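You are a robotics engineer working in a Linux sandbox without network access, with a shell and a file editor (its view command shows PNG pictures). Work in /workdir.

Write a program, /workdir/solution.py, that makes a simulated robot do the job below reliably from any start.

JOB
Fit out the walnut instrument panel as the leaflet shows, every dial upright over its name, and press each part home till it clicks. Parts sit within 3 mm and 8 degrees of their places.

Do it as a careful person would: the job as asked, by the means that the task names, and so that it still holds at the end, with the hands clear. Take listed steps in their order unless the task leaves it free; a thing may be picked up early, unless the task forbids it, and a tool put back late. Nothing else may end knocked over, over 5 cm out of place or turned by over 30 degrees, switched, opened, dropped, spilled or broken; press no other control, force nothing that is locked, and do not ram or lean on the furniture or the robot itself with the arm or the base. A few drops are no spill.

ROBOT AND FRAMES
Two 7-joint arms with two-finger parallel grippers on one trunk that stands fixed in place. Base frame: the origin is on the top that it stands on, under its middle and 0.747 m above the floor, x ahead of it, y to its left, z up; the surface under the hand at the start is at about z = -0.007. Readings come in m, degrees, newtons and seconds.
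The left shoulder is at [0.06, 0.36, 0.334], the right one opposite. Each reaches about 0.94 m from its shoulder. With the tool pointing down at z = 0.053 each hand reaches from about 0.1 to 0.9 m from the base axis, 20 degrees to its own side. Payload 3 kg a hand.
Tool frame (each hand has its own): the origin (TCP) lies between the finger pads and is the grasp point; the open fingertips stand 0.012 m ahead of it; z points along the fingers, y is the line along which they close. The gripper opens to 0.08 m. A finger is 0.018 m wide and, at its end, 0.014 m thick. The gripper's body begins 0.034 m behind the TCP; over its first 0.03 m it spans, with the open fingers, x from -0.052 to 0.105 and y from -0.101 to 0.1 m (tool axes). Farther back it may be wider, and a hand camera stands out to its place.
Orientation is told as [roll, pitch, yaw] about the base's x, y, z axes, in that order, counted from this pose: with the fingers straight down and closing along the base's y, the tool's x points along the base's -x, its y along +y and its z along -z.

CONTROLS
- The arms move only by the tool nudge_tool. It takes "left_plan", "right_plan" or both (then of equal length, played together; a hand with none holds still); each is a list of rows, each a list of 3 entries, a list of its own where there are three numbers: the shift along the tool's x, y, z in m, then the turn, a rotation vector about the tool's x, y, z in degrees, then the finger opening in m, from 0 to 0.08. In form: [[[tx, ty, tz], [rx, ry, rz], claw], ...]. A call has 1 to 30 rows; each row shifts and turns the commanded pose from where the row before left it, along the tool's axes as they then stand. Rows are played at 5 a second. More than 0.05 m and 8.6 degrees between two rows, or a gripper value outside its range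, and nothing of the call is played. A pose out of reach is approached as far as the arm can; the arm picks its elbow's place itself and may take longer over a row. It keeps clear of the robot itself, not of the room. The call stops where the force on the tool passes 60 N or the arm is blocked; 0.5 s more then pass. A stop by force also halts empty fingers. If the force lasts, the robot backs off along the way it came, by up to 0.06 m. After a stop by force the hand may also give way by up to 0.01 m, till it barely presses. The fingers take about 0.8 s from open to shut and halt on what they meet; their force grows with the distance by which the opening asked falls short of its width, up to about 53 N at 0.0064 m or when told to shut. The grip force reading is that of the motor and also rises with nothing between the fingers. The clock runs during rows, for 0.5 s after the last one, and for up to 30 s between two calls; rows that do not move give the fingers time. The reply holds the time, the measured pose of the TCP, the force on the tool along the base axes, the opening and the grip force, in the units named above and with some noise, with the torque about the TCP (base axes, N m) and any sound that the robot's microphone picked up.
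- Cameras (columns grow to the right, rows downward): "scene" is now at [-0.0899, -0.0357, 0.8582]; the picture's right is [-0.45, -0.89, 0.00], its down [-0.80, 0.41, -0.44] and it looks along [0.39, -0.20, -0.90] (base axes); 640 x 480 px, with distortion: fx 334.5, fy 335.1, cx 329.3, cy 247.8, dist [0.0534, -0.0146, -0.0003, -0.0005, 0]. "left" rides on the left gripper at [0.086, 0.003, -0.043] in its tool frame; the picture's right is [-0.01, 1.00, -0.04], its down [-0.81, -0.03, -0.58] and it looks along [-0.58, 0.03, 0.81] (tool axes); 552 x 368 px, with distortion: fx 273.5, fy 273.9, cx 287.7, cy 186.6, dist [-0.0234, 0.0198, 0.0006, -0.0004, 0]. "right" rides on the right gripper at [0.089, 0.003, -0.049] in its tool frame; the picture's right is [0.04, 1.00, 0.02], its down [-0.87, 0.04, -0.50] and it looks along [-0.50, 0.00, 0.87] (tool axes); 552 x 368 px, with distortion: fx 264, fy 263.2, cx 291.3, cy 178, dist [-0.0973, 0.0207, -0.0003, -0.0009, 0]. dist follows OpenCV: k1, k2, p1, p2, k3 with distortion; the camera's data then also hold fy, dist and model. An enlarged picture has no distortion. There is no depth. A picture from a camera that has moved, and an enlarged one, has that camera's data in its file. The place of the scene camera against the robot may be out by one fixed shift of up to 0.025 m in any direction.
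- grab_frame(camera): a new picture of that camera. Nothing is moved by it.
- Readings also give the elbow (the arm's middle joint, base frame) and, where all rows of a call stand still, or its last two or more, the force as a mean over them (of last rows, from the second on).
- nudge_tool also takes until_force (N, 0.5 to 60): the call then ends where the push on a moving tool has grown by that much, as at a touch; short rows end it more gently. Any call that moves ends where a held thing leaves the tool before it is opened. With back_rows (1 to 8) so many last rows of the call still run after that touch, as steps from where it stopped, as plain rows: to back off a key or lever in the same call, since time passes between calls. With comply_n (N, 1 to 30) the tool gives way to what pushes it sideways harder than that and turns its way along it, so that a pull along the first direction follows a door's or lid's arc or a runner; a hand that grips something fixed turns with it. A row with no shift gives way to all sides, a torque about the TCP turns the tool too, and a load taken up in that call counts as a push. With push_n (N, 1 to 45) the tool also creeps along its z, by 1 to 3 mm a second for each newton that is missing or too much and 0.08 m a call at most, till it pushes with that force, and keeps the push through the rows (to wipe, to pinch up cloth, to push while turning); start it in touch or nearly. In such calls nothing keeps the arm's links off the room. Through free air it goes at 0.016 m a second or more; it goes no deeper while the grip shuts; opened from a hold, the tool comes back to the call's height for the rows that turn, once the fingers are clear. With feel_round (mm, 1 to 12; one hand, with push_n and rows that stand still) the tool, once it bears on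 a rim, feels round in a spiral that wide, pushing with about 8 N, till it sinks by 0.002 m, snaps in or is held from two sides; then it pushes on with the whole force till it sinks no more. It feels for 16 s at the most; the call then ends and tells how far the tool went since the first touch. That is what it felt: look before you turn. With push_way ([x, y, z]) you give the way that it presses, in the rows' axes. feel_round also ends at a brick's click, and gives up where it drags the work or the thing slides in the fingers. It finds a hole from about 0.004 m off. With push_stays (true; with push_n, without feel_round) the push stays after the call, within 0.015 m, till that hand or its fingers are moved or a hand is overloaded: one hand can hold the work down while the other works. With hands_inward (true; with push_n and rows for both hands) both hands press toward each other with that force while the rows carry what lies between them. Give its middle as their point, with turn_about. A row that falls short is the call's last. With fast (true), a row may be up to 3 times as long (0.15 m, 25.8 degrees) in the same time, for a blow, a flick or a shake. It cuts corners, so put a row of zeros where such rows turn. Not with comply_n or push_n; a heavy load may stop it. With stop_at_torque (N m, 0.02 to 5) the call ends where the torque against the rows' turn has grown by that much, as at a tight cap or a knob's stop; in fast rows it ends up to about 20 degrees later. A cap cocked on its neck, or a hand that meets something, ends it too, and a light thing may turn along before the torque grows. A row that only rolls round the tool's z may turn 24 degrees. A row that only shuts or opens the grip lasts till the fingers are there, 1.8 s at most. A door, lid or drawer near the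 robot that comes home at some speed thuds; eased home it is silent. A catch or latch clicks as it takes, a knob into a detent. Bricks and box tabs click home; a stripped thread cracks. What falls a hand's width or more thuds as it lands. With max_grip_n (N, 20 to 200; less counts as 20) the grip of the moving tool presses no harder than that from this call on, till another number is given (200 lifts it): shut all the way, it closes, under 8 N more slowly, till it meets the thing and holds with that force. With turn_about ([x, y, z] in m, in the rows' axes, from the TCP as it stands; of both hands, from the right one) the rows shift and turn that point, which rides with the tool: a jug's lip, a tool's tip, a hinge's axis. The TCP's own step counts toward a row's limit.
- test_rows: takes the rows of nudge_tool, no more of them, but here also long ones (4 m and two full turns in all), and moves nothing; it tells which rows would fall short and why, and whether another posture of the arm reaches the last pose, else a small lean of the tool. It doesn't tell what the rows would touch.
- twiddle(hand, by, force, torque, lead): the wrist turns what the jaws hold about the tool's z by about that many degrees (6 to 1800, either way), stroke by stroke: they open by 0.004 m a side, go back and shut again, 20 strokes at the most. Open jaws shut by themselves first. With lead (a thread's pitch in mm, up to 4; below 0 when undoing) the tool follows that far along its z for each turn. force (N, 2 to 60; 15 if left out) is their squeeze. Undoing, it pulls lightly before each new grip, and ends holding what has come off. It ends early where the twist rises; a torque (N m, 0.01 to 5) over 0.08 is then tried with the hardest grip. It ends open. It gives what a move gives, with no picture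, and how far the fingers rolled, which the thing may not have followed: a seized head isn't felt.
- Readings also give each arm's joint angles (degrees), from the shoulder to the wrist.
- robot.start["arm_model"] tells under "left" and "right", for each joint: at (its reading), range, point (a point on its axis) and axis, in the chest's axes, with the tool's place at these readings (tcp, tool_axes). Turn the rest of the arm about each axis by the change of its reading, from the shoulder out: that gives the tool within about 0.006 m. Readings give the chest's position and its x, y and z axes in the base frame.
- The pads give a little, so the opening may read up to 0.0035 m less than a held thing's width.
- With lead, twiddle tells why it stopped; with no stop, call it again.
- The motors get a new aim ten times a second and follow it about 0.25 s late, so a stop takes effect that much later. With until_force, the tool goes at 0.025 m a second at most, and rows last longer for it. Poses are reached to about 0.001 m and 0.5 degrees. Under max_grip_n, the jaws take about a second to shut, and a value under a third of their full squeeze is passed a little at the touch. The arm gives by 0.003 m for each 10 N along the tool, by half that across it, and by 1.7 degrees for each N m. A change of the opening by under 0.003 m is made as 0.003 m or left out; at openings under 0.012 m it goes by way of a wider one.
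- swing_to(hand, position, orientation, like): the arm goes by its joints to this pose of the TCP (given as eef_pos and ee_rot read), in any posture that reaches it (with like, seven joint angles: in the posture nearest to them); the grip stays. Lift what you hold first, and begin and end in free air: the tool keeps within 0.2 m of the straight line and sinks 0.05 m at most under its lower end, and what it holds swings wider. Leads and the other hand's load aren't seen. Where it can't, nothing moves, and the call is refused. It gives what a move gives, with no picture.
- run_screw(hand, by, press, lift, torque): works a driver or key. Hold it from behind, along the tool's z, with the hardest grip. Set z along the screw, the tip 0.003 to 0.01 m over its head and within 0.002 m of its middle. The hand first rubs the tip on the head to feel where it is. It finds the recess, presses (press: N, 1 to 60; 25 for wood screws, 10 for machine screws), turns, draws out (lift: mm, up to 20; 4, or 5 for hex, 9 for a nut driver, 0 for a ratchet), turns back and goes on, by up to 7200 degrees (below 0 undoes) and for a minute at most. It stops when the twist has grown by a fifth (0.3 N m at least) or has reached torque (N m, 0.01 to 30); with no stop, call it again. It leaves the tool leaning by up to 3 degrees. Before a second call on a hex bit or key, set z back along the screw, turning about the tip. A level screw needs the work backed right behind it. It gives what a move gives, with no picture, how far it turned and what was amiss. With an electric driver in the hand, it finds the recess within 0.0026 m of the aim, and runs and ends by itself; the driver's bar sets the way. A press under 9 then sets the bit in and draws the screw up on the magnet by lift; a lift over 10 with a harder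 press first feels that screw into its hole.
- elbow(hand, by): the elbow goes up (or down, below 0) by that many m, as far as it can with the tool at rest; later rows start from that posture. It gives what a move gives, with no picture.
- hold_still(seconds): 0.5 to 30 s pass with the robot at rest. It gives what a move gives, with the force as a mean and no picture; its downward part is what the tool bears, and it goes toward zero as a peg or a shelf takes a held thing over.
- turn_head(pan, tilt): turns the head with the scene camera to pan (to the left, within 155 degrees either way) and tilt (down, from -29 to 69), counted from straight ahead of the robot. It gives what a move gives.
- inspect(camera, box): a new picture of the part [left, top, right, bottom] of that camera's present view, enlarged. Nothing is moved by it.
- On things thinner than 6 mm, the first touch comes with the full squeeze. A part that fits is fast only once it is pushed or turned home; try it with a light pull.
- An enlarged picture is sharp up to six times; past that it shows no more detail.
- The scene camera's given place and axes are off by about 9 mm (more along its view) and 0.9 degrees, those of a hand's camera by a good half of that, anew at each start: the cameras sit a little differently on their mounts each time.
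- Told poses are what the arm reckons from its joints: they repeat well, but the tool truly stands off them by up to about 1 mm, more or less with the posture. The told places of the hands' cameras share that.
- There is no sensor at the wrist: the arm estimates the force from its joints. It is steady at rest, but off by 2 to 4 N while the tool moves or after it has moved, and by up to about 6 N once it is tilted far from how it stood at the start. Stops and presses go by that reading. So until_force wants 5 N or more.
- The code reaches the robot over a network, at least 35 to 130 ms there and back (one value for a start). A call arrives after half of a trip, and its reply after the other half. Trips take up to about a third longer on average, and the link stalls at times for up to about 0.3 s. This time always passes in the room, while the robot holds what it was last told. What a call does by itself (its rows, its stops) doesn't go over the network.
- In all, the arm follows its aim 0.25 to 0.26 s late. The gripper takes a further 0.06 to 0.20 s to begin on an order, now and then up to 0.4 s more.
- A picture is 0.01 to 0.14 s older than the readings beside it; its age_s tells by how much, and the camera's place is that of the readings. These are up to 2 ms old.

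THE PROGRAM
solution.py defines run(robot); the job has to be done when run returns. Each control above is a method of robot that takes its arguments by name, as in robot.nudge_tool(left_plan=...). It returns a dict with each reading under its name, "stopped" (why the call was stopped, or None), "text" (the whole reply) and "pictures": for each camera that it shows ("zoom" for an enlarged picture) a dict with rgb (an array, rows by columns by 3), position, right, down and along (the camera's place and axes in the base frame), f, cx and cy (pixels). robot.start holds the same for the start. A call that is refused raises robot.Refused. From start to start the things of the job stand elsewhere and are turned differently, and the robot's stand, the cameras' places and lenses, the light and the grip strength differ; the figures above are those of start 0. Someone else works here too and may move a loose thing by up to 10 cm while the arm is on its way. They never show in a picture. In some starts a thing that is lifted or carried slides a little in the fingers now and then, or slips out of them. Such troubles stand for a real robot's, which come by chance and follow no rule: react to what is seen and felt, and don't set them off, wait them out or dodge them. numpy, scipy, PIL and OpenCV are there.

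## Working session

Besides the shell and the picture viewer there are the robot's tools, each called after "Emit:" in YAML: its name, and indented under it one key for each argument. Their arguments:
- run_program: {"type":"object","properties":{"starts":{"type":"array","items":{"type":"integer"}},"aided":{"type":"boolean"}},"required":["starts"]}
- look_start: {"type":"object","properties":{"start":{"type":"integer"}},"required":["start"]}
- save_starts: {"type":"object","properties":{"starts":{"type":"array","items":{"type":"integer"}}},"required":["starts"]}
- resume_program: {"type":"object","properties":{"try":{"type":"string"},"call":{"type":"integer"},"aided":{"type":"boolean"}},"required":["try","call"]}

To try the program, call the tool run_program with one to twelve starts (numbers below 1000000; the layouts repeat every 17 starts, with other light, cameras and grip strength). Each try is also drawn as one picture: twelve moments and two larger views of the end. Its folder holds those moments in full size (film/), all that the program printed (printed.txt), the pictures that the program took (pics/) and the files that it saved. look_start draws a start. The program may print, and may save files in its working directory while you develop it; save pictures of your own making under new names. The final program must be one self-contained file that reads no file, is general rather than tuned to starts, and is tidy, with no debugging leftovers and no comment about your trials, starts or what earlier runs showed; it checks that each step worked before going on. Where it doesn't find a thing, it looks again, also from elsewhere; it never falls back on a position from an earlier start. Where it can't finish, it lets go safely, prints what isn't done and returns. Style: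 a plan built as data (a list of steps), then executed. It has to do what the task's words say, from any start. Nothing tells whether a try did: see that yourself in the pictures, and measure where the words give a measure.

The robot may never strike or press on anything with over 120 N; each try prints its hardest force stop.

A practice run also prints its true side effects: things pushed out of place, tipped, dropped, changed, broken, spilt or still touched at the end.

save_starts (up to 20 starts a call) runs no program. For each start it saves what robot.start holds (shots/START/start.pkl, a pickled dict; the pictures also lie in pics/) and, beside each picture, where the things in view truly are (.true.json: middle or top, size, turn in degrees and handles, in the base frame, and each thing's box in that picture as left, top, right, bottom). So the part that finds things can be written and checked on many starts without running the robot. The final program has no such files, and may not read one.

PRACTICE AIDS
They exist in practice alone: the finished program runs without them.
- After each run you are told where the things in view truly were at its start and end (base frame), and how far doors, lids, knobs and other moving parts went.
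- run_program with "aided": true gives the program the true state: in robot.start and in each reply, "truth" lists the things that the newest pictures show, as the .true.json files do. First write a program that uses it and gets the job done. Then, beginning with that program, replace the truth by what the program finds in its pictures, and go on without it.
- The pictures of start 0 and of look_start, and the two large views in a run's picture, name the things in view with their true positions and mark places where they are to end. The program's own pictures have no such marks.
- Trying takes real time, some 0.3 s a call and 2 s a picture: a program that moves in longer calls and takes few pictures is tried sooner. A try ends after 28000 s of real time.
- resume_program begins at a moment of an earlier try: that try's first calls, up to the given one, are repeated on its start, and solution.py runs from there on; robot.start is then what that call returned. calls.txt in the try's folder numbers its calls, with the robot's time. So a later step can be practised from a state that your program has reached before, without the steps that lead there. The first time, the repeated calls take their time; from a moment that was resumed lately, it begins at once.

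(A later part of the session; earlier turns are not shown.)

Emit:
run_program:
  starts: [77,78,79,80,81,82,83,84,85,86,87,88]
  aided: true

```text
start 77: the program ran to its end; ended at 879 s after 489 calls; force stops 0; side effects: none; picture: runs/053_start77/film.png
truly, at the start (base frame, m): cream choke pull middle [0.647, 0.461, 0.031], turned 83.0 degrees; fuel gauge middle [0.537, 0.491, 0.019], turned -71.0 degrees; oil gauge middle [0.384, 0.56, 0.023], turned -124.0 degrees; dash clock middle [0.325, 0.486, 0.027], turned -74.0 degrees; water gauge middle [0.239, 0.542, 0.021], turned -82.0 degrees; volt gauge middle [0.46, 0.462, 0.025], turned -75.0 degrees; green warning jewel middle [0.266, -0.115, 0.024], turned 12.0 degrees; red warning jewel middle [0.279, -0.21, 0.024], turned -117.0 degrees; blue warning jewel middle [0.272, -0.162, 0.024], turned -163.0 degrees; yellow warning jewel middle [0.237, -0.215, 0.024], turned 0.0 degrees; orange warning jewel middle [0.23, -0.168, 0.024], turned 24.0 degrees; green warning jewel middle [0.224, -0.12, 0.024], turned -115.0 degrees; black dash rocker middle [0.398, -0.11, 0.015], turned -104.0 degrees; red dash rocker middle [0.397, -0.183, 0.015], turned -68.0 degrees; black dash rocker middle [0.373, -0.253, 0.015], turned -96.0 degrees; black dash rocker middle [0.464, -0.038, 0.015], turned -119.0 degrees
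truly, at the end (base frame, m): cream choke pull middle [0.281, 0.19, 0.073], turned -22.0 degrees; fuel gauge middle [0.4, 0.342, 0.061], turned -94.0 degrees; oil gauge middle [0.393, 0.262, 0.057], turned -94.0 degrees; dash clock middle [0.387, 0.181, 0.053], turned -95.0 degrees; water gauge middle [0.38, 0.1, 0.059], turned -96.0 degrees; volt gauge middle [0.373, 0.02, 0.055], turned -95.0 degrees; green warning jewel middle [0.347, 0.388, 0.069], turned 116.0 degrees; red warning jewel middle [0.34, 0.307, 0.069], turned -102.0 degrees; blue warning jewel middle [0.333, 0.226, 0.069], turned -133.0 degrees; yellow warning jewel middle [0.326, 0.146, 0.069], turned 14.0 degrees; orange warning jewel middle [0.319, 0.065, 0.069], turned -37.0 degrees; green warning jewel middle [0.312, -0.016, 0.069], turned -130.0 degrees; black dash rocker middle [0.276, 0.13, 0.068], turned -95.0 degrees; red dash rocker middle [0.287, 0.251, 0.068], turned 85.0 degrees; black dash rocker middle [0.292, 0.311, 0.068], turned 85.0 degrees; black dash rocker middle [0.271, 0.069, 0.068], turned -96.0 degrees

start 78: the program ran to its end; ended at 973 s after 511 calls; force stops 0; side effects: none; picture: runs/053_start78/film.png
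truly, at the start (base frame, m): cream choke pull middle [0.572, 0.07, 0.022], turned 1.0 degrees; fuel gauge middle [0.35, 0.193, 0.011], turned -88.0 degrees; dash clock middle [0.214, 0.078, 0.018], turned -101.0 degrees; water gauge middle [0.312, 0.079, 0.012], turned -105.0 degrees; volt gauge middle [0.465, 0.101, 0.016], turned -50.0 degrees; green warning jewel middle [0.214, -0.532, 0.015], turned -105.0 degrees; red warning jewel middle [0.189, -0.481, 0.015], turned 81.0 degrees; blue warning jewel middle [0.203, -0.573, 0.015], turned -105.0 degrees; yellow warning jewel middle [0.178, -0.522, 0.015], turned -105.0 degrees; orange warning jewel middle [0.167, -0.563, 0.015], turned -156.0 degrees; green warning jewel middle [0.226, -0.491, 0.015], turned 53.0 degrees; black dash rocker middle [0.374, -0.462, 0.007], turned -110.0 degrees; red dash rocker middle [0.352, -0.561, 0.007], turned -48.0 degrees; black dash rocker middle [0.384, -0.614, 0.007], turned -85.0 degrees; black dash rocker middle [0.435, -0.508, 0.007], turned -98.0 degrees; chrome choke ferrule middle [0.561, 0.106, 0.025], turned -92.0 degrees
truly, at the end (base frame, m): cream choke pull middle [0.257, -0.211, 0.059], turned 2.0 degrees; fuel gauge middle [0.333, -0.058, 0.048], turned -82.0 degrees; oil gauge middle [0.341, -0.13, 0.045], turned -84.0 degrees; dash clock middle [0.349, -0.201, 0.041], turned -84.0 degrees; water gauge middle [0.357, -0.272, 0.047], turned -84.0 degrees; volt gauge middle [0.365, -0.344, 0.043], turned -84.0 degrees; green warning jewel middle [0.318, -0.385, 0.055], turned -45.0 degrees; red warning jewel middle [0.287, -0.1, 0.055], turned 141.0 degrees; blue warning jewel middle [0.295, -0.171, 0.055], turned -61.0 degrees; yellow warning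 jewel middle [0.303, -0.242, 0.055], turned -60.0 degrees; orange warning jewel middle [0.31, -0.314, 0.055], turned -141.0 degrees; green warning jewel middle [0.279, -0.028, 0.055], turned 53.0 degrees; black dash rocker middle [0.268, -0.318, 0.055], turned -83.0 degrees; red dash rocker middle [0.25, -0.158, 0.055], turned -84.0 degrees; black dash rocker middle [0.262, -0.265, 0.055], turned -84.0 degrees; black dash rocker middle [0.245, -0.104, 0.055], turned -84.0 degrees

start 79: the program ran to its end; ended at 1105 s after 595 calls; force stops 0; side effects: none; picture: runs/053_start79/film.png
truly, at the start (base frame, m): cream choke pull middle [0.611, -0.031, 0.028], turned 34.0 degrees; fuel gauge middle [0.467, 0.027, 0.016], turned -49.0 degrees; oil gauge middle [0.42, 0.126, 0.02], turned -85.0 degrees; dash clock middle [0.205, 0.01, 0.024], turned -76.0 degrees; water gauge middle [0.253, 0.088, 0.018], turned -112.0 degrees; volt gauge middle [0.382, 0.003, 0.022], turned -52.0 degrees; green warning jewel middle [0.226, -0.659, 0.021], turned 173.0 degrees; red warning jewel middle [0.179, -0.609, 0.021], turned -158.0 degrees; blue warning jewel middle [0.169, -0.648, 0.021], turned -178.0 degrees; yellow warning jewel middle [0.252, -0.694, 0.021], turned 79.0 degrees; orange warning jewel middle [0.195, -0.682, 0.021], turned -74.0 degrees; green warning jewel middle [0.221, -0.717, 0.021], turned -152.0 degrees; black dash rocker middle [0.337, -0.57, 0.013], turned -109.0 degrees; red dash rocker middle [0.418, -0.572, 0.013], turned -102.0 degrees; black dash rocker middle [0.403, -0.698, 0.013], turned -109.0 degrees; black dash rocker middle [0.48, -0.59, 0.013], turned -78.0 degrees
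truly, at the end (base frame, m): cream choke pull middle [0.275, -0.287, 0.065], turned 64.0 degrees; fuel gauge middle [0.37, -0.14, 0.055], turned -90.0 degrees; oil gauge middle [0.37, -0.213, 0.051], turned -90.0 degrees; dash clock middle [0.37, -0.286, 0.047], turned -92.0 degrees; water gauge middle [0.37, -0.36, 0.053], turned -89.0 degrees; volt gauge middle [0.37, -0.433, 0.049], turned -89.0 degrees; green warning jewel middle [0.318, -0.104, 0.061], turned -155.0 degrees; red warning jewel middle [0.318, -0.177, 0.061], turned -90.0 degrees; blue warning jewel middle [0.318, -0.25, 0.061], turned -162.0 degrees; yellow warning jewel middle [0.318, -0.323, 0.061], turned 79.0 degrees; orange warning jewel middle [0.318, -0.396, 0.061], turned -60.0 degrees; green warning jewel middle [0.318, -0.469, 0.061], turned -151.0 degrees; black dash rocker middle [0.275, -0.396, 0.061], turned -90.0 degrees; red dash rocker middle [0.275, -0.232, 0.061], turned -90.0 degrees; black dash rocker middle [0.274, -0.177, 0.061], turned -90.0 degrees; black dash rocker middle [0.275, -0.342, 0.061], turned -90.0 degrees

start 80: the program ran to its end; ended at 895 s after 489 calls; force stops 0; side effects: none; picture: runs/053_start80/film.png
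truly, at the start (base frame, m): cream choke pull middle [0.392, 0.41, 0.03], turned -53.0 degrees; fuel gauge middle [0.245, 0.402, 0.018], turned -61.0 degrees; oil gauge middle [0.484, 0.327, 0.022], turned -111.0 degrees; dash clock middle [0.257, 0.306, 0.026], turned -90.0 degrees; water gauge middle [0.498, 0.406, 0.02], turned -106.0 degrees; volt gauge middle [0.383, 0.304, 0.024], turned -65.0 degrees; green warning jewel middle [0.284, -0.409, 0.023], turned 162.0 degrees; red warning jewel middle [0.283, -0.313, 0.023], turned 134.0 degrees; blue warning jewel middle [0.283, -0.361, 0.023], turned 105.0 degrees; yellow warning jewel middle [0.241, -0.362, 0.023], turned 65.0 degrees; orange warning jewel middle [0.24, -0.313, 0.023], turned -121.0 degrees; green warning jewel middle [0.241, -0.41, 0.023], turned 174.0 degrees; black dash rocker middle [0.381, -0.293, 0.014], turned -65.0 degrees; red dash rocker middle [0.438, -0.38, 0.014], turned -70.0 degrees; black dash rocker middle [0.343, -0.403, 0.014], turned -73.0 degrees; black dash rocker middle [0.568, -0.245, 0.014], turned -90.0 degrees
truly, at the end (base frame, m): cream choke pull middle [0.27, 0.01, 0.072], turned -53.0 degrees; fuel gauge middle [0.369, 0.176, 0.06], turned -88.0 degrees; oil gauge middle [0.373, 0.095, 0.056], turned -87.0 degrees; dash clock middle [0.376, 0.014, 0.052], turned -88.0 degrees; water gauge middle [0.379, -0.067, 0.058], turned -87.0 degrees; volt gauge middle [0.383, -0.148, 0.054], turned -89.0 degrees; green warning jewel middle [0.31, 0.215, 0.068], turned 147.0 degrees; red warning jewel middle [0.313, 0.133, 0.068], turned 14.0 degrees; blue warning jewel middle [0.317, 0.052, 0.068], turned 107.0 degrees; yellow warning jewel middle [0.32, -0.029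, 0.068], turned 20.0 degrees; orange warning jewel middle [0.324, -0.11, 0.068], turned -152.0 degrees; green warning jewel middle [0.327, -0.191, 0.068], turned 158.0 degrees; black dash rocker middle [0.273, -0.051, 0.067], turned -88.0 degrees; red dash rocker middle [0.268, 0.071, 0.067], turned -88.0 degrees; black dash rocker middle [0.265, 0.131, 0.067], turned -87.0 degrees; black dash rocker middle [0.276, -0.112, 0.067], turned -88.0 degrees

start 81: the program ran to its end; ended at 1062 s after 547 calls; force stops 1, the hardest at 64 N; side effects: none; picture: runs/053_start81/film.png
truly, at the start (base frame, m): cream choke pull middle [0.357, 0.117, 0.023], turned 3.0 degrees; fuel gauge middle [0.362, 0.265, 0.011], turned -62.0 degrees; oil gauge middle [0.479, 0.266, 0.015], turned -110.0 degrees; dash clock middle [0.276, 0.151, 0.019], turned -94.0 degrees; volt gauge middle [0.534, 0.099, 0.017], turned -74.0 degrees; green warning jewel middle [0.306, -0.527, 0.016], turned 179.0 degrees; red warning jewel middle [0.305, -0.629, 0.016], turned -72.0 degrees; blue warning jewel middle [0.343, -0.612, 0.016], turned 121.0 degrees; yellow warning jewel middle [0.286, -0.586, 0.016], turned -91.0 degrees; orange warning jewel middle [0.324, -0.569, 0.016], turned 145.0 degrees; green warning jewel middle [0.268, -0.543, 0.016], turned 52.0 degrees; black dash rocker middle [0.389, -0.467, 0.007], turned -71.0 degrees; red dash rocker middle [0.424, -0.574, 0.007], turned -124.0 degrees; black dash rocker middle [0.396, -0.521, 0.007], turned -88.0 degrees; black dash rocker middle [0.542, -0.454, 0.007], turned -111.0 degrees; chrome choke ferrule middle [0.391, 0.147, 0.027], turned -90.0 degrees
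truly, at the end (base frame, m): cream choke pull middle [0.254, -0.179, 0.064], turned 4.0 degrees; fuel gauge middle [0.351, -0.019, 0.052], turned -88.0 degrees; oil gauge middle [0.354, -0.097, 0.048], turned -88.0 degrees; dash clock middle [0.357, -0.176, 0.044], turned -87.0 degrees; water gauge middle [0.36, -0.255, 0.05], turned -88.0 degrees; volt gauge middle [0.362, -0.333, 0.046], turned -87.0 degrees; green warning jewel middle [0.294, 0.019, 0.06], turned 179.0 degrees; red warning jewel middle [0.297, -0.06, 0.06], turned -72.0 degrees; blue warning jewel middle [0.3, -0.139, 0.06], turned 152.0 degrees; yellow warning jewel middle [0.302, -0.217, 0.06], turned -60.0 degrees; orange warning jewel middle [0.305, -0.296, 0.06], turned 143.0 degrees; green warning jewel middle [0.308, -0.374, 0.06], turned 67.0 degrees; black dash rocker middle [0.257, -0.238, 0.059], turned -88.0 degrees; red dash rocker middle [0.252, -0.121, 0.059], turned -88.0 degrees; black dash rocker middle [0.25, -0.062, 0.059], turned -88.0 degrees; black dash rocker middle [0.259, -0.297, 0.059], turned -88.0 degrees

start 82: the program ran to its end; ended at 945 s after 515 calls; force stops 0; side effects: none; picture: runs/053_start82/film.png
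truly, at the start (base frame, m): cream choke pull middle [0.308, 0.144, 0.03], turned 78.0 degrees; fuel gauge middle [0.551, 0.103, 0.018], turned -25.0 degrees; oil gauge middle [0.159, 0.139, 0.022], turned -89.0 degrees; dash clock middle [0.407, 0.116, 0.026], turned -82.0 degrees; water gauge middle [0.501, 0.237, 0.02], turned -116.0 degrees; volt gauge middle [0.355, 0.228, 0.024], turned -66.0 degrees; green warning jewel middle [0.237, -0.47, 0.023], turned -21.0 degrees; red warning jewel middle [0.263, -0.524, 0.023], turned 19.0 degrees; blue warning jewel middle [0.212, -0.556, 0.023], turned 9.0 degrees; yellow warning jewel middle [0.25, -0.567, 0.023], turned 162.0 degrees; orange warning jewel middle [0.225, -0.513, 0.023], turned 159.0 degrees; green warning jewel middle [0.275, -0.481, 0.023], turned 0.0 degrees; black dash rocker middle [0.435, -0.537, 0.014], turned 85.0 degrees; red dash rocker middle [0.44, -0.474, 0.014], turned 114.0 degrees; black dash rocker middle [0.389, -0.447, 0.014], turned -41.0 degrees; black dash rocker middle [0.643, -0.428, 0.014], turned -58.0 degrees
truly, at the end (base frame, m): cream choke pull middle [0.296, -0.183, 0.069], turned 78.0 degrees; fuel gauge middle [0.376, -0.021, 0.058], turned -84.0 degrees; oil gauge middle [0.385, -0.096, 0.054], turned -83.0 degrees; dash clock middle [0.394, -0.171, 0.05], turned -85.0 degrees; water gauge middle [0.403, -0.247, 0.056], turned -83.0 degrees; volt gauge middle [0.412, -0.322, 0.052], turned -84.0 degrees; green warning jewel middle [0.363, -0.366, 0.065], turned 39.0 degrees; red warning jewel middle [0.327, -0.065, 0.065], turned 65.0 degrees; blue warning jewel middle [0.336, -0.14, 0.065], turned 39.0 degrees; yellow warning jewel middle [0.345, -0.215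, 0.065], turned -170.0 degrees; orange warning jewel middle [0.354, -0.291, 0.065], turned -110.0 degrees; green warning jewel middle [0.318, 0.011, 0.065], turned 44.0 degrees; black dash rocker middle [0.282, -0.07, 0.064], turned 97.0 degrees; red dash rocker middle [0.289, -0.126, 0.064], turned 97.0 degrees; black dash rocker middle [0.303, -0.239, 0.064], turned -83.0 degrees; black dash rocker middle [0.309, -0.296, 0.064], turned -83.0 degrees

start 83: the program ran to its end; ended at 1016 s after 528 calls; force stops 0; side effects: none; picture: runs/053_start83/film.png
truly, at the start (base frame, m): cream choke pull middle [0.44, 0.15, 0.029], turned -47.0 degrees; fuel gauge middle [0.337, 0.255, 0.016], turned -31.0 degrees; oil gauge middle [0.474, 0.288, 0.021], turned -98.0 degrees; dash clock middle [0.242, 0.14, 0.025], turned -105.0 degrees; water gauge middle [0.245, 0.24, 0.019], turned -115.0 degrees; volt gauge middle [0.358, 0.147, 0.023], turned -61.0 degrees; green warning jewel middle [0.257, -0.553, 0.022], turned 146.0 degrees; red warning jewel middle [0.241, -0.508, 0.022], turned -69.0 degrees; blue warning jewel middle [0.314, -0.584, 0.022], turned -21.0 degrees; yellow warning jewel middle [0.297, -0.539, 0.022], turned 53.0 degrees; orange warning jewel middle [0.281, -0.493, 0.022], turned 27.0 degrees; green warning jewel middle [0.273, -0.599, 0.022], turned 93.0 degrees; black dash rocker middle [0.41, -0.579, 0.013], turned 117.0 degrees; red dash rocker middle [0.478, -0.476, 0.013], turned 70.0 degrees; black dash rocker middle [0.377, -0.53, 0.013], turned -79.0 degrees; black dash rocker middle [0.426, -0.459, 0.013], turned -93.0 degrees
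truly, at the end (base frame, m): cream choke pull middle [0.25, -0.177, 0.072], turned -47.0 degrees; fuel gauge middle [0.35, -0.009, 0.06], turned -88.0 degrees; oil gauge middle [0.353, -0.091, 0.055], turned -88.0 degrees; dash clock middle [0.357, -0.173, 0.051], turned -86.0 degrees; water gauge middle [0.36, -0.255, 0.058], turned -87.0 degrees; volt gauge middle [0.363, -0.337, 0.053], turned -87.0 degrees; green warning jewel middle [0.307, -0.38, 0.067], turned 145.0 degrees; red warning jewel middle [0.294, -0.053, 0.067], turned -24.0 degrees; blue warning jewel middle [0.297, -0.134, 0.067], turned 9.0 degrees; yellow warning jewel middle [0.3, -0.216, 0.067], turned 69.0 degrees; orange warning jewel middle [0.303, -0.298, 0.067], turned 101.0 degrees; green warning jewel middle [0.29, 0.029, 0.067], turned 93.0 degrees; black dash rocker middle [0.253, -0.239, 0.067], turned 92.0 degrees; red dash rocker middle [0.248, -0.116, 0.067], turned 92.0 degrees; black dash rocker middle [0.255, -0.3, 0.067], turned -87.0 degrees; black dash rocker middle [0.245, -0.055, 0.067], turned -88.0 degrees

start 84: the program ran to its end; ended at 973 s after 521 calls; force stops 2, the hardest at 98 N; side effects: none; picture: runs/053_start84/film.png
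truly, at the start (base frame, m): cream choke pull middle [0.514, 0.173, 0.032], turned -15.0 degrees; fuel gauge middle [0.476, 0.014, 0.02], turned -83.0 degrees; oil gauge middle [0.254, 0.173, 0.024], turned -105.0 degrees; dash clock middle [0.252, 0.085, 0.028], turned -83.0 degrees; green warning jewel middle [0.243, -0.526, 0.025], turned 6.0 degrees; red warning jewel middle [0.228, -0.617, 0.025], turned 110.0 degrees; blue warning jewel middle [0.236, -0.572, 0.025], turned -130.0 degrees; yellow warning jewel middle [0.187, -0.611, 0.025], turned 125.0 degrees; orange warning jewel middle [0.195, -0.565, 0.025], turned 55.0 degrees; green warning jewel middle [0.177, -0.515, 0.025], turned -167.0 degrees; black dash rocker middle [0.34, -0.485, 0.016], turned -78.0 degrees; red dash rocker middle [0.452, -0.42, 0.016], turned -79.0 degrees; black dash rocker middle [0.299, -0.652, 0.016], turned -91.0 degrees; black dash rocker middle [0.388, -0.575, 0.016], turned -110.0 degrees; chrome choke ferrule middle [0.508, 0.214, 0.036], turned 177.0 degrees; fluted dash knob middle [0.425, -0.488, 0.008], turned -118.0 degrees
truly, at the end (base frame, m): cream choke pull middle [0.241, -0.215, 0.072], turned -15.0 degrees; fuel gauge middle [0.348, -0.062, 0.061], turned -92.0 degrees; oil gauge middle [0.345, -0.14, 0.057], turned -92.0 degrees; dash clock middle [0.343, -0.219, 0.053], turned -92.0 degrees; water gauge middle [0.34, -0.297, 0.059], turned -92.0 degrees; volt gauge middle [0.337, -0.375, 0.055], turned -92.0 degrees; green warning jewel middle [0.294, -0.021, 0.068], turned 51.0 degrees; red warning jewel middle [0.291, -0.099, 0.068], turned 140.0 degrees; blue warning jewel middle [0.288, -0.178, 0.068], turned -129.0 degrees; yellow warning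 jewel middle [0.286, -0.256, 0.068], turned -144.0 degrees; orange warning jewel middle [0.283, -0.334, 0.068], turned 99.0 degrees; green warning jewel middle [0.28, -0.413, 0.068], turned -137.0 degrees; black dash rocker middle [0.236, -0.333, 0.068], turned -92.0 degrees; red dash rocker middle [0.243, -0.156, 0.068], turned -92.0 degrees; black dash rocker middle [0.238, -0.274, 0.068], turned -92.0 degrees; black dash rocker middle [0.245, -0.098, 0.068], turned -93.0 degrees

start 85: the program ran to its end; ended at 932 s after 521 calls; force stops 1, the hardest at 71 N; side effects: none; picture: runs/053_start85/film.png
truly, at the start (base frame, m): cream choke pull middle [0.475, 0.138, 0.028], turned 159.0 degrees; fuel gauge middle [0.318, 0.177, 0.015], turned -110.0 degrees; oil gauge middle [0.593, 0.035, 0.019], turned -87.0 degrees; dash clock middle [0.297, 0.074, 0.024], turned -97.0 degrees; water gauge middle [0.204, 0.147, 0.017], turned -79.0 degrees; volt gauge middle [0.401, 0.073, 0.021], turned -81.0 degrees; green warning jewel middle [0.216, -0.576, 0.02], turned 33.0 degrees; red warning jewel middle [0.162, -0.656, 0.02], turned 128.0 degrees; blue warning jewel middle [0.126, -0.632, 0.02], turned 149.0 degrees; yellow warning jewel middle [0.181, -0.552, 0.02], turned 151.0 degrees; orange warning jewel middle [0.153, -0.592, 0.02], turned 110.0 degrees; green warning jewel middle [0.189, -0.616, 0.02], turned 2.0 degrees; black dash rocker middle [0.308, -0.573, 0.011], turned -66.0 degrees; red dash rocker middle [0.324, -0.623, 0.011], turned 102.0 degrees; black dash rocker middle [0.324, -0.675, 0.011], turned 67.0 degrees; black dash rocker middle [0.532, -0.488, 0.011], turned -149.0 degrees
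truly, at the end (base frame, m): cream choke pull middle [0.252, -0.216, 0.07], turned 159.0 degrees; fuel gauge middle [0.362, -0.054, 0.058], turned -91.0 degrees; oil gauge middle [0.361, -0.136, 0.054], turned -90.0 degrees; dash clock middle [0.359, -0.218, 0.05], turned -90.0 degrees; water gauge middle [0.358, -0.3, 0.056], turned -91.0 degrees; volt gauge middle [0.357, -0.382, 0.052], turned -92.0 degrees; green warning jewel middle [0.298, -0.422, 0.066], turned 63.0 degrees; red warning jewel middle [0.303, -0.094, 0.066], turned 173.0 degrees; blue warning jewel middle [0.302, -0.176, 0.066], turned -106.0 degrees; yellow warning jewel middle [0.3, -0.258, 0.066], turned -133.0 degrees; orange warning jewel middle [0.299, -0.34, 0.066], turned 155.0 degrees; green warning jewel middle [0.304, -0.012, 0.066], turned 58.0 degrees; black dash rocker middle [0.251, -0.278, 0.065], turned -91.0 degrees; red dash rocker middle [0.253, -0.155, 0.065], turned -91.0 degrees; black dash rocker middle [0.254, -0.093, 0.065], turned 89.0 degrees; black dash rocker middle [0.25, -0.34, 0.065], turned -91.0 degrees

start 86: the program ran to its end; ended at 959 s after 548 calls; force stops 0; side effects: none; picture: runs/053_start86/film.png
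truly, at the start (base frame, m): fuel gauge middle [0.331, 0.179, 0.013], turned -112.0 degrees; oil gauge middle [0.444, 0.11, 0.016], turned -106.0 degrees; water gauge middle [0.487, 0.214, 0.014], turned -79.0 degrees; volt gauge middle [0.318, 0.106, 0.018], turned -54.0 degrees; green warning jewel middle [0.267, -0.608, 0.017], turned 61.0 degrees; red warning jewel middle [0.239, -0.558, 0.017], turned 127.0 degrees; blue warning jewel middle [0.285, -0.525, 0.017], turned 131.0 degrees; yellow warning jewel middle [0.248, -0.516, 0.017], turned 172.0 degrees; orange warning jewel middle [0.276, -0.566, 0.017], turned -110.0 degrees; green warning jewel middle [0.23, -0.6, 0.017], turned -130.0 degrees; black dash rocker middle [0.392, -0.49, 0.009], turned -51.0 degrees; red dash rocker middle [0.415, -0.603, 0.009], turned -72.0 degrees; black dash rocker middle [0.466, -0.553, 0.009], turned -59.0 degrees; black dash rocker middle [0.463, -0.34, 0.009], turned -99.0 degrees; fluted dash knob middle [0.607, -0.458, 0.002], turned -103.0 degrees; fluted dash knob middle [0.527, -0.531, 0.002], turned -122.0 degrees
truly, at the end (base frame, m): cream choke pull middle [0.268, -0.191, 0.061], turned 53.0 degrees; fuel gauge middle [0.353, -0.04, 0.051], turned -85.0 degrees; oil gauge middle [0.358, -0.112, 0.047], turned -86.0 degrees; dash clock middle [0.362, -0.185, 0.043], turned -86.0 degrees; water gauge middle [0.367, -0.257, 0.049], turned -86.0 degrees; volt gauge middle [0.372, -0.33, 0.045], turned -88.0 degrees; green warning jewel middle [0.323, -0.369, 0.057], turned 77.0 degrees; red warning jewel middle [0.304, -0.08, 0.057], turned 172.0 degrees; blue warning jewel middle [0.309, -0.152, 0.057], turned 131.0 degrees; yellow warning jewel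 middle [0.313, -0.224, 0.057], turned -173.0 degrees; orange warning jewel middle [0.318, -0.297, 0.057], turned -35.0 degrees; green warning jewel middle [0.3, -0.007, 0.057], turned -131.0 degrees; black dash rocker middle [0.272, -0.245, 0.057], turned -86.0 degrees; red dash rocker middle [0.265, -0.137, 0.057], turned -86.0 degrees; black dash rocker middle [0.261, -0.082, 0.057], turned -86.0 degrees; black dash rocker middle [0.275, -0.299, 0.057], turned -86.0 degrees

start 87: the program ran to its end; ended at 931 s after 521 calls; force stops 0; side effects: none; picture: runs/053_start87/film.png
truly, at the start (base frame, m): cream choke pull middle [0.537, 0.379, 0.027], turned 19.0 degrees; fuel gauge middle [0.318, 0.433, 0.016], turned -60.0 degrees; oil gauge middle [0.204, 0.362, 0.02], turned -64.0 degrees; dash clock middle [0.216, 0.291, 0.023], turned -72.0 degrees; water gauge middle [0.463, 0.321, 0.018], turned -100.0 degrees; volt gauge middle [0.34, 0.331, 0.021], turned -87.0 degrees; green warning jewel middle [0.325, -0.323, 0.021], turned -152.0 degrees; red warning jewel middle [0.362, -0.327, 0.021], turned 54.0 degrees; blue warning jewel middle [0.367, -0.285, 0.021], turned 19.0 degrees; yellow warning jewel middle [0.33, -0.281, 0.021], turned -29.0 degrees; orange warning jewel middle [0.358, -0.368, 0.021], turned -35.0 degrees; green warning jewel middle [0.321, -0.364, 0.021], turned -143.0 degrees; black dash rocker middle [0.431, -0.242, 0.013], turned -91.0 degrees; red dash rocker middle [0.431, -0.293, 0.013], turned -107.0 degrees; black dash rocker middle [0.422, -0.362, 0.013], turned -61.0 degrees; black dash rocker middle [0.522, -0.253, 0.013], turned -118.0 degrees
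truly, at the end (base frame, m): cream choke pull middle [0.255, 0.012, 0.064], turned 19.0 degrees; fuel gauge middle [0.341, 0.158, 0.053], turned -87.0 degrees; oil gauge middle [0.344, 0.087, 0.05], turned -86.0 degrees; dash clock middle [0.347, 0.016, 0.046], turned -87.0 degrees; water gauge middle [0.35, -0.054, 0.051], turned -86.0 degrees; volt gauge middle [0.354, -0.125, 0.048], turned -86.0 degrees; green warning jewel middle [0.305, -0.163, 0.06], turned -151.0 degrees; red warning jewel middle [0.292, 0.12, 0.06], turned 22.0 degrees; blue warning jewel middle [0.295, 0.049, 0.06], turned 49.0 degrees; yellow warning jewel middle [0.299, -0.021, 0.06], turned 26.0 degrees; orange warning jewel middle [0.302, -0.092, 0.06], turned -33.0 degrees; green warning jewel middle [0.289, 0.191, 0.06], turned -175.0 degrees; black dash rocker middle [0.257, -0.041, 0.059], turned -87.0 degrees; red dash rocker middle [0.253, 0.065, 0.059], turned -87.0 degrees; black dash rocker middle [0.25, 0.118, 0.059], turned -87.0 degrees; black dash rocker middle [0.26, -0.094, 0.059], turned -87.0 degrees

start 88: the program ran to its end; ended at 1043 s after 555 calls; force stops 0; side effects: none; picture: runs/053_start88/film.png
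truly, at the start (base frame, m): cream choke pull middle [0.263, 0.054, 0.027], turned -130.0 degrees; fuel gauge middle [0.496, 0.196, 0.016], turned -101.0 degrees; dash clock middle [0.41, 0.148, 0.023], turned -98.0 degrees; water gauge middle [0.518, 0.04, 0.018], turned -85.0 degrees; volt gauge middle [0.341, 0.086, 0.022], turned -66.0 degrees; green warning jewel middle [0.231, -0.58, 0.021], turned 87.0 degrees; red warning jewel middle [0.261, -0.613, 0.021], turned -55.0 degrees; blue warning jewel middle [0.232, -0.639, 0.021], turned -34.0 degrees; yellow warning jewel middle [0.262, -0.671, 0.021], turned -131.0 degrees; orange warning jewel middle [0.291, -0.645, 0.021], turned -159.0 degrees; green warning jewel middle [0.202, -0.607, 0.021], turned -130.0 degrees; black dash rocker middle [0.541, -0.487, 0.012], turned -113.0 degrees; red dash rocker middle [0.362, -0.567, 0.012], turned 97.0 degrees; black dash rocker middle [0.36, -0.611, 0.012], turned -83.0 degrees; black dash rocker middle [0.417, -0.636, 0.012], turned 77.0 degrees; chrome choke ferrule middle [0.272, 0.092, 0.031], turned 89.0 degrees
truly, at the end (base frame, m): cream choke pull middle [0.241, -0.241, 0.066], turned -130.0 degrees; fuel gauge middle [0.33, -0.088, 0.055], turned -87.0 degrees; oil gauge middle [0.334, -0.162, 0.051], turned -86.0 degrees; dash clock middle [0.338, -0.236, 0.047], turned -87.0 degrees; water gauge middle [0.341, -0.31, 0.053], turned -87.0 degrees; volt gauge middle [0.345, -0.384, 0.049], turned -86.0 degrees; green warning jewel middle [0.294, -0.424, 0.062], turned 117.0 degrees; red warning jewel middle [0.279, -0.128, 0.062], turned -55.0 degrees; blue warning jewel middle [0.283, -0.202, 0.062], turned -18.0 degrees; yellow warning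 jewel middle [0.287, -0.276, 0.062], turned -147.0 degrees; orange warning jewel middle [0.291, -0.35, 0.062], turned 171.0 degrees; green warning jewel middle [0.276, -0.053, 0.062], turned -40.0 degrees; black dash rocker middle [0.247, -0.352, 0.061], turned -86.0 degrees; red dash rocker middle [0.238, -0.185, 0.061], turned 93.0 degrees; black dash rocker middle [0.236, -0.13, 0.061], turned -87.0 degrees; black dash rocker middle [0.244, -0.296, 0.061], turned 94.0 degrees
```

```bash
cd /workdir; for d in runs/053_start{81,84,85}; do echo "# $d"; awk '/^==/{k=$0} /^  [a-z]/{st=$0} /the force on/{print k; print st; print substr(p2,1,120); print substr(p1,1,120); s=$0; sub(/.push_way[^]]*]/,"",s); print substr(s,1,230)} /^   [0-9]/{p2=p1; p1=$0}' $d/log.txt; done; echo; cat runs/05[03]_start*/log.txt | grep -c feel_round;  cat runs/05[03]_start*/printed.txt; grep -h "TROUBLE" runs/053_start*/log.txt | sort | uniq -c
```

```text
# runs/053_start81
== black rocker (-114, -53) right direct cost 0.6 grip [90 0 0] spin 180 from [250 180 24] width 23.8
  press
   612.2 r n11 [250.7 -61.8 89.8] [2 0 0] e[0.3 -0.3 5.5] F[-0 1 1] w0.0/30 {'until_force': 8.0} stopped in row 9 (right
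   613.4 r n3 [250.7 -61.3 89.3] [2 0 0] e[-0.1 0.2 3.7] F[-7 -6 26] w0.0/31   
   614.3 r n3 [250.3 -61.6 88.8] [2 0 -0] e[0.8 0.8 3.7] F[-1 0 1] w0.2/0  stopped in row 2 (right hand): the force on the tool passed its limit at 64 N (the readings are from after the {'heard': 'snap'}
# runs/053_start84
== red jewel (-114, -8) right direct cost 2.0 grip [0 8 0] spin 45 from [228 -618 41] width 18.6
  check_hold
   394.8 r n33 [292.2 -99.3 125.4] [-17 8 -0] e[1.2 0.2 1.1] F[-1 -1 1] w16.1/60   
   396.0 r n3 [291.8 -99.9 112.5] [-17 8 0] e[0.8 -0.4 0.2] F[-1 -0 1] w16.1/60   
   398.1 r n15 [291.6 -99.2 104.1] [-17 8 0] e[0.6 0.3 18.5] F[-1 -1 0] w16.1/60 {'until_force': 8.0} stopped in row 8 (right hand): the force on the tool passed its limit at 60 N (the readings are from after the 
== black rocker (-114, -53) right direct cost 0.9 grip [90 8 0] spin 180 from [388 -574 32] width 23.7
  check_hold
   558.3 r n3 [243.7 -98.2 103.3] [-2 8 -0] e[0.2 -0.4 0.1] F[0 0 0] w22.5/60   
   560.2 r n10 [243.7 -98.2 94.7] [-2 8 -0] e[0.2 -0.4 9.4] F[1 2 -0] w22.5/60 {'until_force': 8.0} stopped in row 6 (ri
   562.7 r n2 [244.1 -97.5 84.6] [-2 8 -0]  F[0 -1 -1] w22.5/60 {'push_n': 5, 'feel_round': 2, } stopped in row 2 (right hand): the force on the tool passed its limit at 98 N (the readings are from after the 
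# runs/053_start85
== black rocker (-114, -53) right direct cost 0.9 grip [90 8 0] spin 0 from [450 -620 28] width 24.9
  press
   599.9 r n1 [248.0 -93.5 110.5] [-1 8 -0] e[0.7 -0.6 -0.3] F[2 0 -0] w0.0/34   
   602.4 r n11 [247.1 -92.4 97.6] [-1 8 -0] e[-0.2 0.5 5.4] F[2 1 0] w0.0/34 {'until_force': 8.0} stopped in row 10 (rig
   603.9 r n3 [247.7 -93.0 96.5] [-0 8 0] e[0.7 -0.6 3.1] F[3 0 -0] w0.0/0  stopped in row 3 (right hand): the force on the tool passed its limit at 71 N (the readings are from after the {'heard': 'snap'}

77
     19 !! TROUBLE no hand can bring the black rocker to its seat
      2 !! TROUBLE no hand can bring the choke pull to its seat
      3 !! TROUBLE no hand can bring the clock to its seat
      2 !! TROUBLE no hand can bring the fuel gauge to its seat
      1 !! TROUBLE no hand can bring the green jewel to its seat
      7 !! TROUBLE no hand can bring the knob to its seat
      2 !! TROUBLE no hand can bring the oil gauge to its seat
      1 !! TROUBLE no hand can bring the orange jewel to its seat
      2 !! TROUBLE no hand can bring the red jewel to its seat
      2 !! TROUBLE no hand can bring the red rocker to its seat
      1 !! TROUBLE no hand can bring the yellow jewel to its seat
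      1 !! TROUBLE the fingers did not close on the red jewel
      1 !! TROUBLE the fuel gauge is not where it was
```

```bash
cd /workdir && cat dev/build.sh && ls dev/src && wc -l dev/src/*.py && cat dev/src/70_job.py
```

```text
#!/bin/bash
cd /workdir; cat dev/src/*.py "$@" > solution.py; python3 -m py_compile solution.py && rm -rf __pycache__
00_head.py
05_shapes.py
10_view.py
15_limb.py
20_arms.py
30_panel.py
32_fit.py
33_search.py
35_stereo.py
40_room.py
50_plan.py
60_place.py
70_job.py
90_run.py
    91 dev/src/00_head.py
   157 dev/src/05_shapes.py
   162 dev/src/10_view.py
    77 dev/src/15_limb.py
   160 dev/src/20_arms.py
   113 dev/src/30_panel.py
   121 dev/src/32_fit.py
   243 dev/src/33_search.py
    59 dev/src/35_stereo.py
   148 dev/src/40_room.py
   311 dev/src/50_plan.py
   285 dev/src/60_place.py
   294 dev/src/70_job.py
    48 dev/src/90_run.py
  2269 total
# ---------------------------------------------------------------- handling the parts

FIRM = 52.0                                 # the hardest press, in newtons
GIVE = np.array([0.2, 0.2, 0.28]) * MM      # how far the arm yields to each newton
LOOSE = 1.5                                 # how far from home a part lies on its catch, in nominal millimetres


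class Handling:
    """Carries out one transfer of a part."""

    def __init__(self, place, way):
        self.place, self.arms, self.panel, self.way = place, place.arms, place.panel, way
        self.name, self.part, self.kind = way.hand, way.part, way.part.kind
        self.scale = place.panel.scale * MM
        self.hold, self.grip = way.hold, way.hold.grip
        self.clicks_before = place.arms.clicks

    @property
    def tool(self):
        return self.arms.pose(self.name)

    @property
    def held_pose(self):
        return composed(self.tool, inverted(self.grip))

    @property
    def clicked(self):
        return self.arms.clicks > self.clicks_before

    def steep_over(self, pose, point):
        """The pose raised till the camera looks steeply down on the point."""
        eye = moved(self.arms.eye[self.name], pose) - point
        slant = np.radians(max(28, 8 - lean_of(pose[1])))
        return raised(pose, max(np.hypot(*eye[:2]) / np.tan(slant) - eye[2], 0.085))

    def over_pick(self):
        """Two poses straight above the grasp: one for a steep view of the part and one for a close view."""
        def unhindered(pose):
            higher = [raised(pose, height) for height in np.arange(0, 0.15, 0.01)]
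            sights = [np.linspace(top, moved(self.arms.eye[self.name], pose) - 0.02 * UP) for pose in higher]
            return higher[np.argmax([room.depths(sight)[0] <= 0 for sight in sights])]

        grasp, room = self.way.pick, self.place.room_without(self.part)
        top = np.r_[self.part.middle[:2], self.part.body(self.panel.scale)[:, 2].max()]
        tips = (grasp[0] + lowest_edge(grasp[1]))[2]
        close = raised(grasp, max(top[2] + 0.02, self.panel.table + 0.05) - tips)
        return map(unhindered, (self.steep_over(grasp, top), close))

    def look_at(self, pieces, pose):
        points = moved(np.vstack([piece.points for piece in pieces]) * self.scale, pose)
        return self.arms.enlarged(self.name, round_about(points, 0.007))

    def over_goal(self, height):
        return composed(raised(self.way.goal, height), self.grip)

    def load(self):
        return [moved(self.kind.points * self.scale, inverted(self.grip))]

    def in_reach(self):
        """Whether the robot itself finds the way open, even with the grasp a little nearer to its body."""
        self.place.make_way_for(self.name)
        hand, room = Hand(self.arms, self.name, self.hold.opening), self.place.room
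        position, axes = self.way.pick
        base = min(hand.bases, key=lambda base: apart(base, position))
        grasp, poses = (position + 3 * MM * unit((base - position) * [1, 1, 0]), axes), []
        for start, goal in ((self.arms.aim[self.name], grasp), (grasp, self.over_goal(0))):
            _, arch, last = hand.route(room, start, goal)
            poses += [*(arch[index] for index in np.linspace(0, len(arch) - 1, 9).astype(int)), last]
        return self.arms.reaches(self.name, poses)

    def take(self):
        arms, name, part = self.arms, self.name, self.part
        arms.opening[name] = self.hold.opening
        views = []
        for hover, reach in zip(self.over_pick(), ((5, 5, 0), (1.9, 1.9, 1.9))):
            self.place.travel(name, hover)
            views.append(self.look_at(part.showing, part.pose))
            if located(part, self.panel.scale, views[-1:], (5, 5, 0))[1] < 0.25:
                raise Trouble(f"the {self.kind.name} is not where it was")
            part.pose = pose = located(part, self.panel.scale, views, reach)[0]
        if arms.feel(name, self.way.pick) > 2.5 * MM:
            raise Trouble(f"the fingers met something on their way to the {self.kind.name}")
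        arms.grip(name, 0.0)
        if not self.holds():
            raise Trouble(f"the fingers did not close on the {self.kind.name}")
        planned = inverted(self.hold.grip)
        x, _, z = moved(pose[0], inverted(self.tool))
        self.grip = inverted((np.array([x, planned[0][1], z]), planned[1]))

    def check_hold(self):
        """Looks at how the part sits in the fingers, and goes by that from here on."""
        kind, expected = self.kind, self.held_pose
        view = self.look_at(kind.pieces, expected)
        frame = turn_z(bearing(self.tool[1][:, 1]) - 90)
        pose, share = measure(kind.pieces, expected, self.panel.scale, [view], (1, 1, 0.3, 0.5, 1, 0), frame)
        slid, better = measure(kind.pieces, expected, self.panel.scale, [view], (3, 1.5, 4, 0.5, 8, 0), frame)
        if better > max(share + 0.12, 0.45):
            pose = slid
        self.grip = composed(inverted(pose), self.tool)

    def insert(self, seat):
        """Lowers the part into its seat; where it catches on the rim, the hand feels round for the way in."""
        arms, name, kind = self.arms, self.name, self.kind
        on_rim = self.panel.at(*seat, kind.mouth + kind.length)[2]
        depth = on_rim - self.way.goal[0][2]
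        entered = on_rim - np.clip(depth - 0.0035, 0.004, 0.006)
        self.place.travel(name, self.over_goal(depth + 0.018), self.load())
        self.check_hold()
        position, axes = self.over_goal(0)
        lowest = self.way.release[0][2]
        for width, push in ((2, 5), (3, 5), (4, 6), (6, 7)):
            arms.move(name, self.over_goal(depth + 0.006), step=0.008)
            arms.feel(name, (np.r_[position[:2], lowest], axes), step=0.002)
            if self.held_pose[0][2] > entered:
                arms.feel_round(name, width, push)
            if not self.holds():
                raise Trouble(f"the {kind.name} has slipped out of the fingers")
            if self.held_pose[0][2] < entered:
                self.part.pose = seat_pose(kind, seat, self.panel, LOOSE)
                return
            arms.move(name, raised(self.tool, 0.006), step=0.008)
        raise Trouble(f"the {kind.name} does not go into its seat")

    def set_down(self, pose):
        clear = 0.015 + 0.03 * (self.kind.stands != self.kind.length)
        self.place.travel(self.name, composed(raised(pose, clear), self.grip), self.load(), settle=0)
        self.arms.feel(self.name, composed(raised(pose, -0.001), self.grip), step=0.002)
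        self.part.pose = pose

    def put_back(self):
        """Sets the part down where it was taken, or else straight below."""
        arms, name = self.arms, self.name
        try:
            self.set_down(spun(self.part.pose, self.way.spin))
        except Trouble:
            arms.feel(name, raised(self.tool, self.panel.table - self.tool[0][2]))

    def holds(self):
        width = self.arms.width(self.name) + 1.4 * MM
        fits = width > 4 * MM if self.hold.rough else abs(width - self.hold.width) < 2.5 * MM
        return fits and self.arms.squeezes(self.name)

    def back_off(self):
        self.arms.grip(self.name, self.hold.opening)
        self.arms.move(self.name, raised(self.arms.aim[self.name], 0.04), step=0.015)

    def let_go(self):
        """Opens the fingers and lifts them clear of the part's top."""
        arms, name = self.arms, self.name
        depth = (self.load()[0] @ self.tool[1][2]).max() - lowest_edge(self.tool[1])[2]
        arms.grip(name, max(self.hold.width, arms.width(name) + MM) + TO_LET_GO)
        arms.move(name, raised(arms.aim[name], depth + 0.006), step=0.015)

    def set_upright(self):
        """Looks at a dial that lies loose in its seat, and turns it by its bezel if it is askew."""
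        arms, name, kind = self.arms, self.name, self.kind
        resting = self.part.pose
        self.grip = grip_at(9 * self.scale, *tool_angles(self.hold.grip[1]))
        for _ in range(4):
            self.place.travel(name, self.steep_over(composed(resting, self.grip), resting[0]))
            view = self.look_at(kind.head, resting)
            pose, agreement = located(Part(kind, resting), self.panel.scale, [view], (1, 1, 8))
            askew = np.clip(wrap(bearing(pose[1][:, 0]) - self.panel.yaw), -16, 16)
            if agreement < 0.45 or abs(askew) < 4:
                return
            arms.opening[name] = 2 * kind.radius * self.scale + TO_TAKE
            self.place.travel(name, raised(composed(spun(resting, askew / 2), self.grip), 0.025))
            arms.feel(name, composed(spun(resting, askew / 2), self.grip))
            arms.grip(name, 0.0)
            arms.feel(name, composed(spun(resting, -askew / 2), self.grip), force=20)
            self.let_go()

    def press(self, seat, limit):
        """Presses straight down on the part with the fingertips, harder by steps; tells whether it is home."""
        arms, name, kind = self.arms, self.name, self.kind
        axes = self.way.release[1]
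        home = self.panel.at(*seat, kind.seated) - lowest_edge(axes), axes
        arms.grip(name, 38 * self.scale if kind.symmetry == 360 else 0.0)
        arms.move(name, raised(home, min(self.tool[0][2] - home[0][2], 0.025)), step=0.02)
        idle = arms.force(name)
        proud = arms.feel(name, raised(home, -0.004), step=0.002) - 0.004
        if not -0.002 < proud < 0.005:
            self.part.pose = seat_pose(kind, seat, self.panel, max(proud, 0) / self.scale)
            arms.move(name, raised(home, 0.06), step=0.015)
            raise Trouble(f"the {kind.name} does not lie in its seat")
        pushed = np.zeros(3)
        for _ in range(8 if kind.clicks else 4):
            if self.clicked or arms.heard("passed its limit"):
                break
            force = arms.force(name) - idle
            more = np.r_[force[:2], -min(limit - force[2], 15)] * GIVE
            pushed += more
            arms.move(name, (arms.aim[name][0] + more, arms.aim[name][1]), step=0.004)
        proud = self.tool[0][2] - home[0][2]
        arms.move(name, (arms.aim[name][0] - pushed + 0.014 * UP, arms.aim[name][1]), step=0.015)
        return proud < 2.5 * MM and (self.clicked or not kind.clicks)


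class Fitter:
    """The steps of the job."""

    def __init__(self, robot):
        self.arms = Arms(robot)
        self.place = Workplace(self.arms)
        self.effort = np.inf        # the highest cost of a way that is worth trying for now
        self.failed = []            # hands and poses in which something went wrong
        self.attempts = Counter()   # for each part and its seat

    def survey(self):
        self.place.make_way_for(None)
        self.place = Workplace(self.arms)
        self.place.survey()

    def choose(self, kind, seat):
        """The easiest transfer that the arm can really make. A part that has fallen goes first."""
        def weight(way):
            alike = [1 + 2 * np.allclose(axes, pose[1], atol=0.3) for hand, (position, axes) in self.failed
                     for pose in (way.pick, way.release) if hand == way.hand and apart(position, pose[0]) < 0.015]
            return way.cost + 0.5 * (way.hand != place.working) + sum(alike)

        place = self.place
        parts = [part for part in place.loose if part.kind is kind]
        fallen = [part for part in parts if not part.upright or place.panel.covers(part.middle)]
        for group, effort in ((fallen, np.inf), ([part for part in parts if part not in fallen], self.effort)):
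            planners = {part: Planner(self.arms, place.room_without(part), place.panel, kind, np.isinf(effort))
                        for part in group}
            ways = [way for part, planner in planners.items() for way in planner.to_seat(part, seat)]
            if min(map(weight, ways), default=np.inf) > (5 if kind.stands == kind.length else 12):
                ways += [way for part, planner in planners.items() for way in planner.to_table(part, seat)]
            for way in sorted(ways, key=weight)[:60]:
                handling = Handling(place, way)
                if way.cost < effort and handling.in_reach():
                    return handling
        raise Trouble(f"no hand can bring the {kind.name} to its seat" if parts else f"the {kind.name} cannot be found")

    def transfer(self, handling):
        """Takes a part to the goal of its way; tells whether that worked. A part in doubt is looked for afresh."""
        place, way, part, seat = self.place, handling.way, handling.part, handling.way.seat
        try:
            handling.take()
        except Trouble:
            self.failed.append((way.hand, way.pick))
            handling.back_off()
            place.lose(part, part.middle)
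            return False
        place.room = place.room_without(part)
        stood, arrived = part.upright, False
        try:
            if seat:
                handling.insert(seat)
            else:
                handling.set_down(way.goal)
            arrived = True
        except Trouble:
            if handling.holds():
                self.failed.append((way.hand, way.release))
                handling.put_back()
        dropped = not handling.holds()
        handling.let_go()
        if dropped:
            place.lose(part, handling.tool[0])
        elif (arrived and seat) or (stood and not way.hold.rough):
            place.room = place.room_without()
        else:
            place.check_on(part)
        return arrived

    def secure(self, handling):
        """Presses a part home in its seat; tells whether it lay there. If not, it is looked for afresh."""
        kind, seat = handling.kind, handling.way.seat
        try:
            if kind.symmetry == 360 and not handling.clicked:
                handling.set_upright()
            if not (handling.press(seat, FIRM) or handling.press(seat, FIRM + 6)):
                print(f"Not done: the {kind.name} was pressed firmly in its seat but has not clicked.")
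        except Trouble:
            self.place.check_on(handling.part)
            return False
        self.place.note_fitted(handling.part, seat)
        return True

    def fit(self, kind, seat):
        while self.attempts[kind, seat] < 12:
            self.place.search(kind)
            handling = self.choose(kind, seat)
            self.attempts[kind, seat] += 1
            if self.transfer(handling) and handling.way.seat and self.secure(handling):
                return
        raise Trouble(f"the {kind.name} could not be brought into its seat")

    def withdraw(self):
        self.place.make_way_for(None)
```

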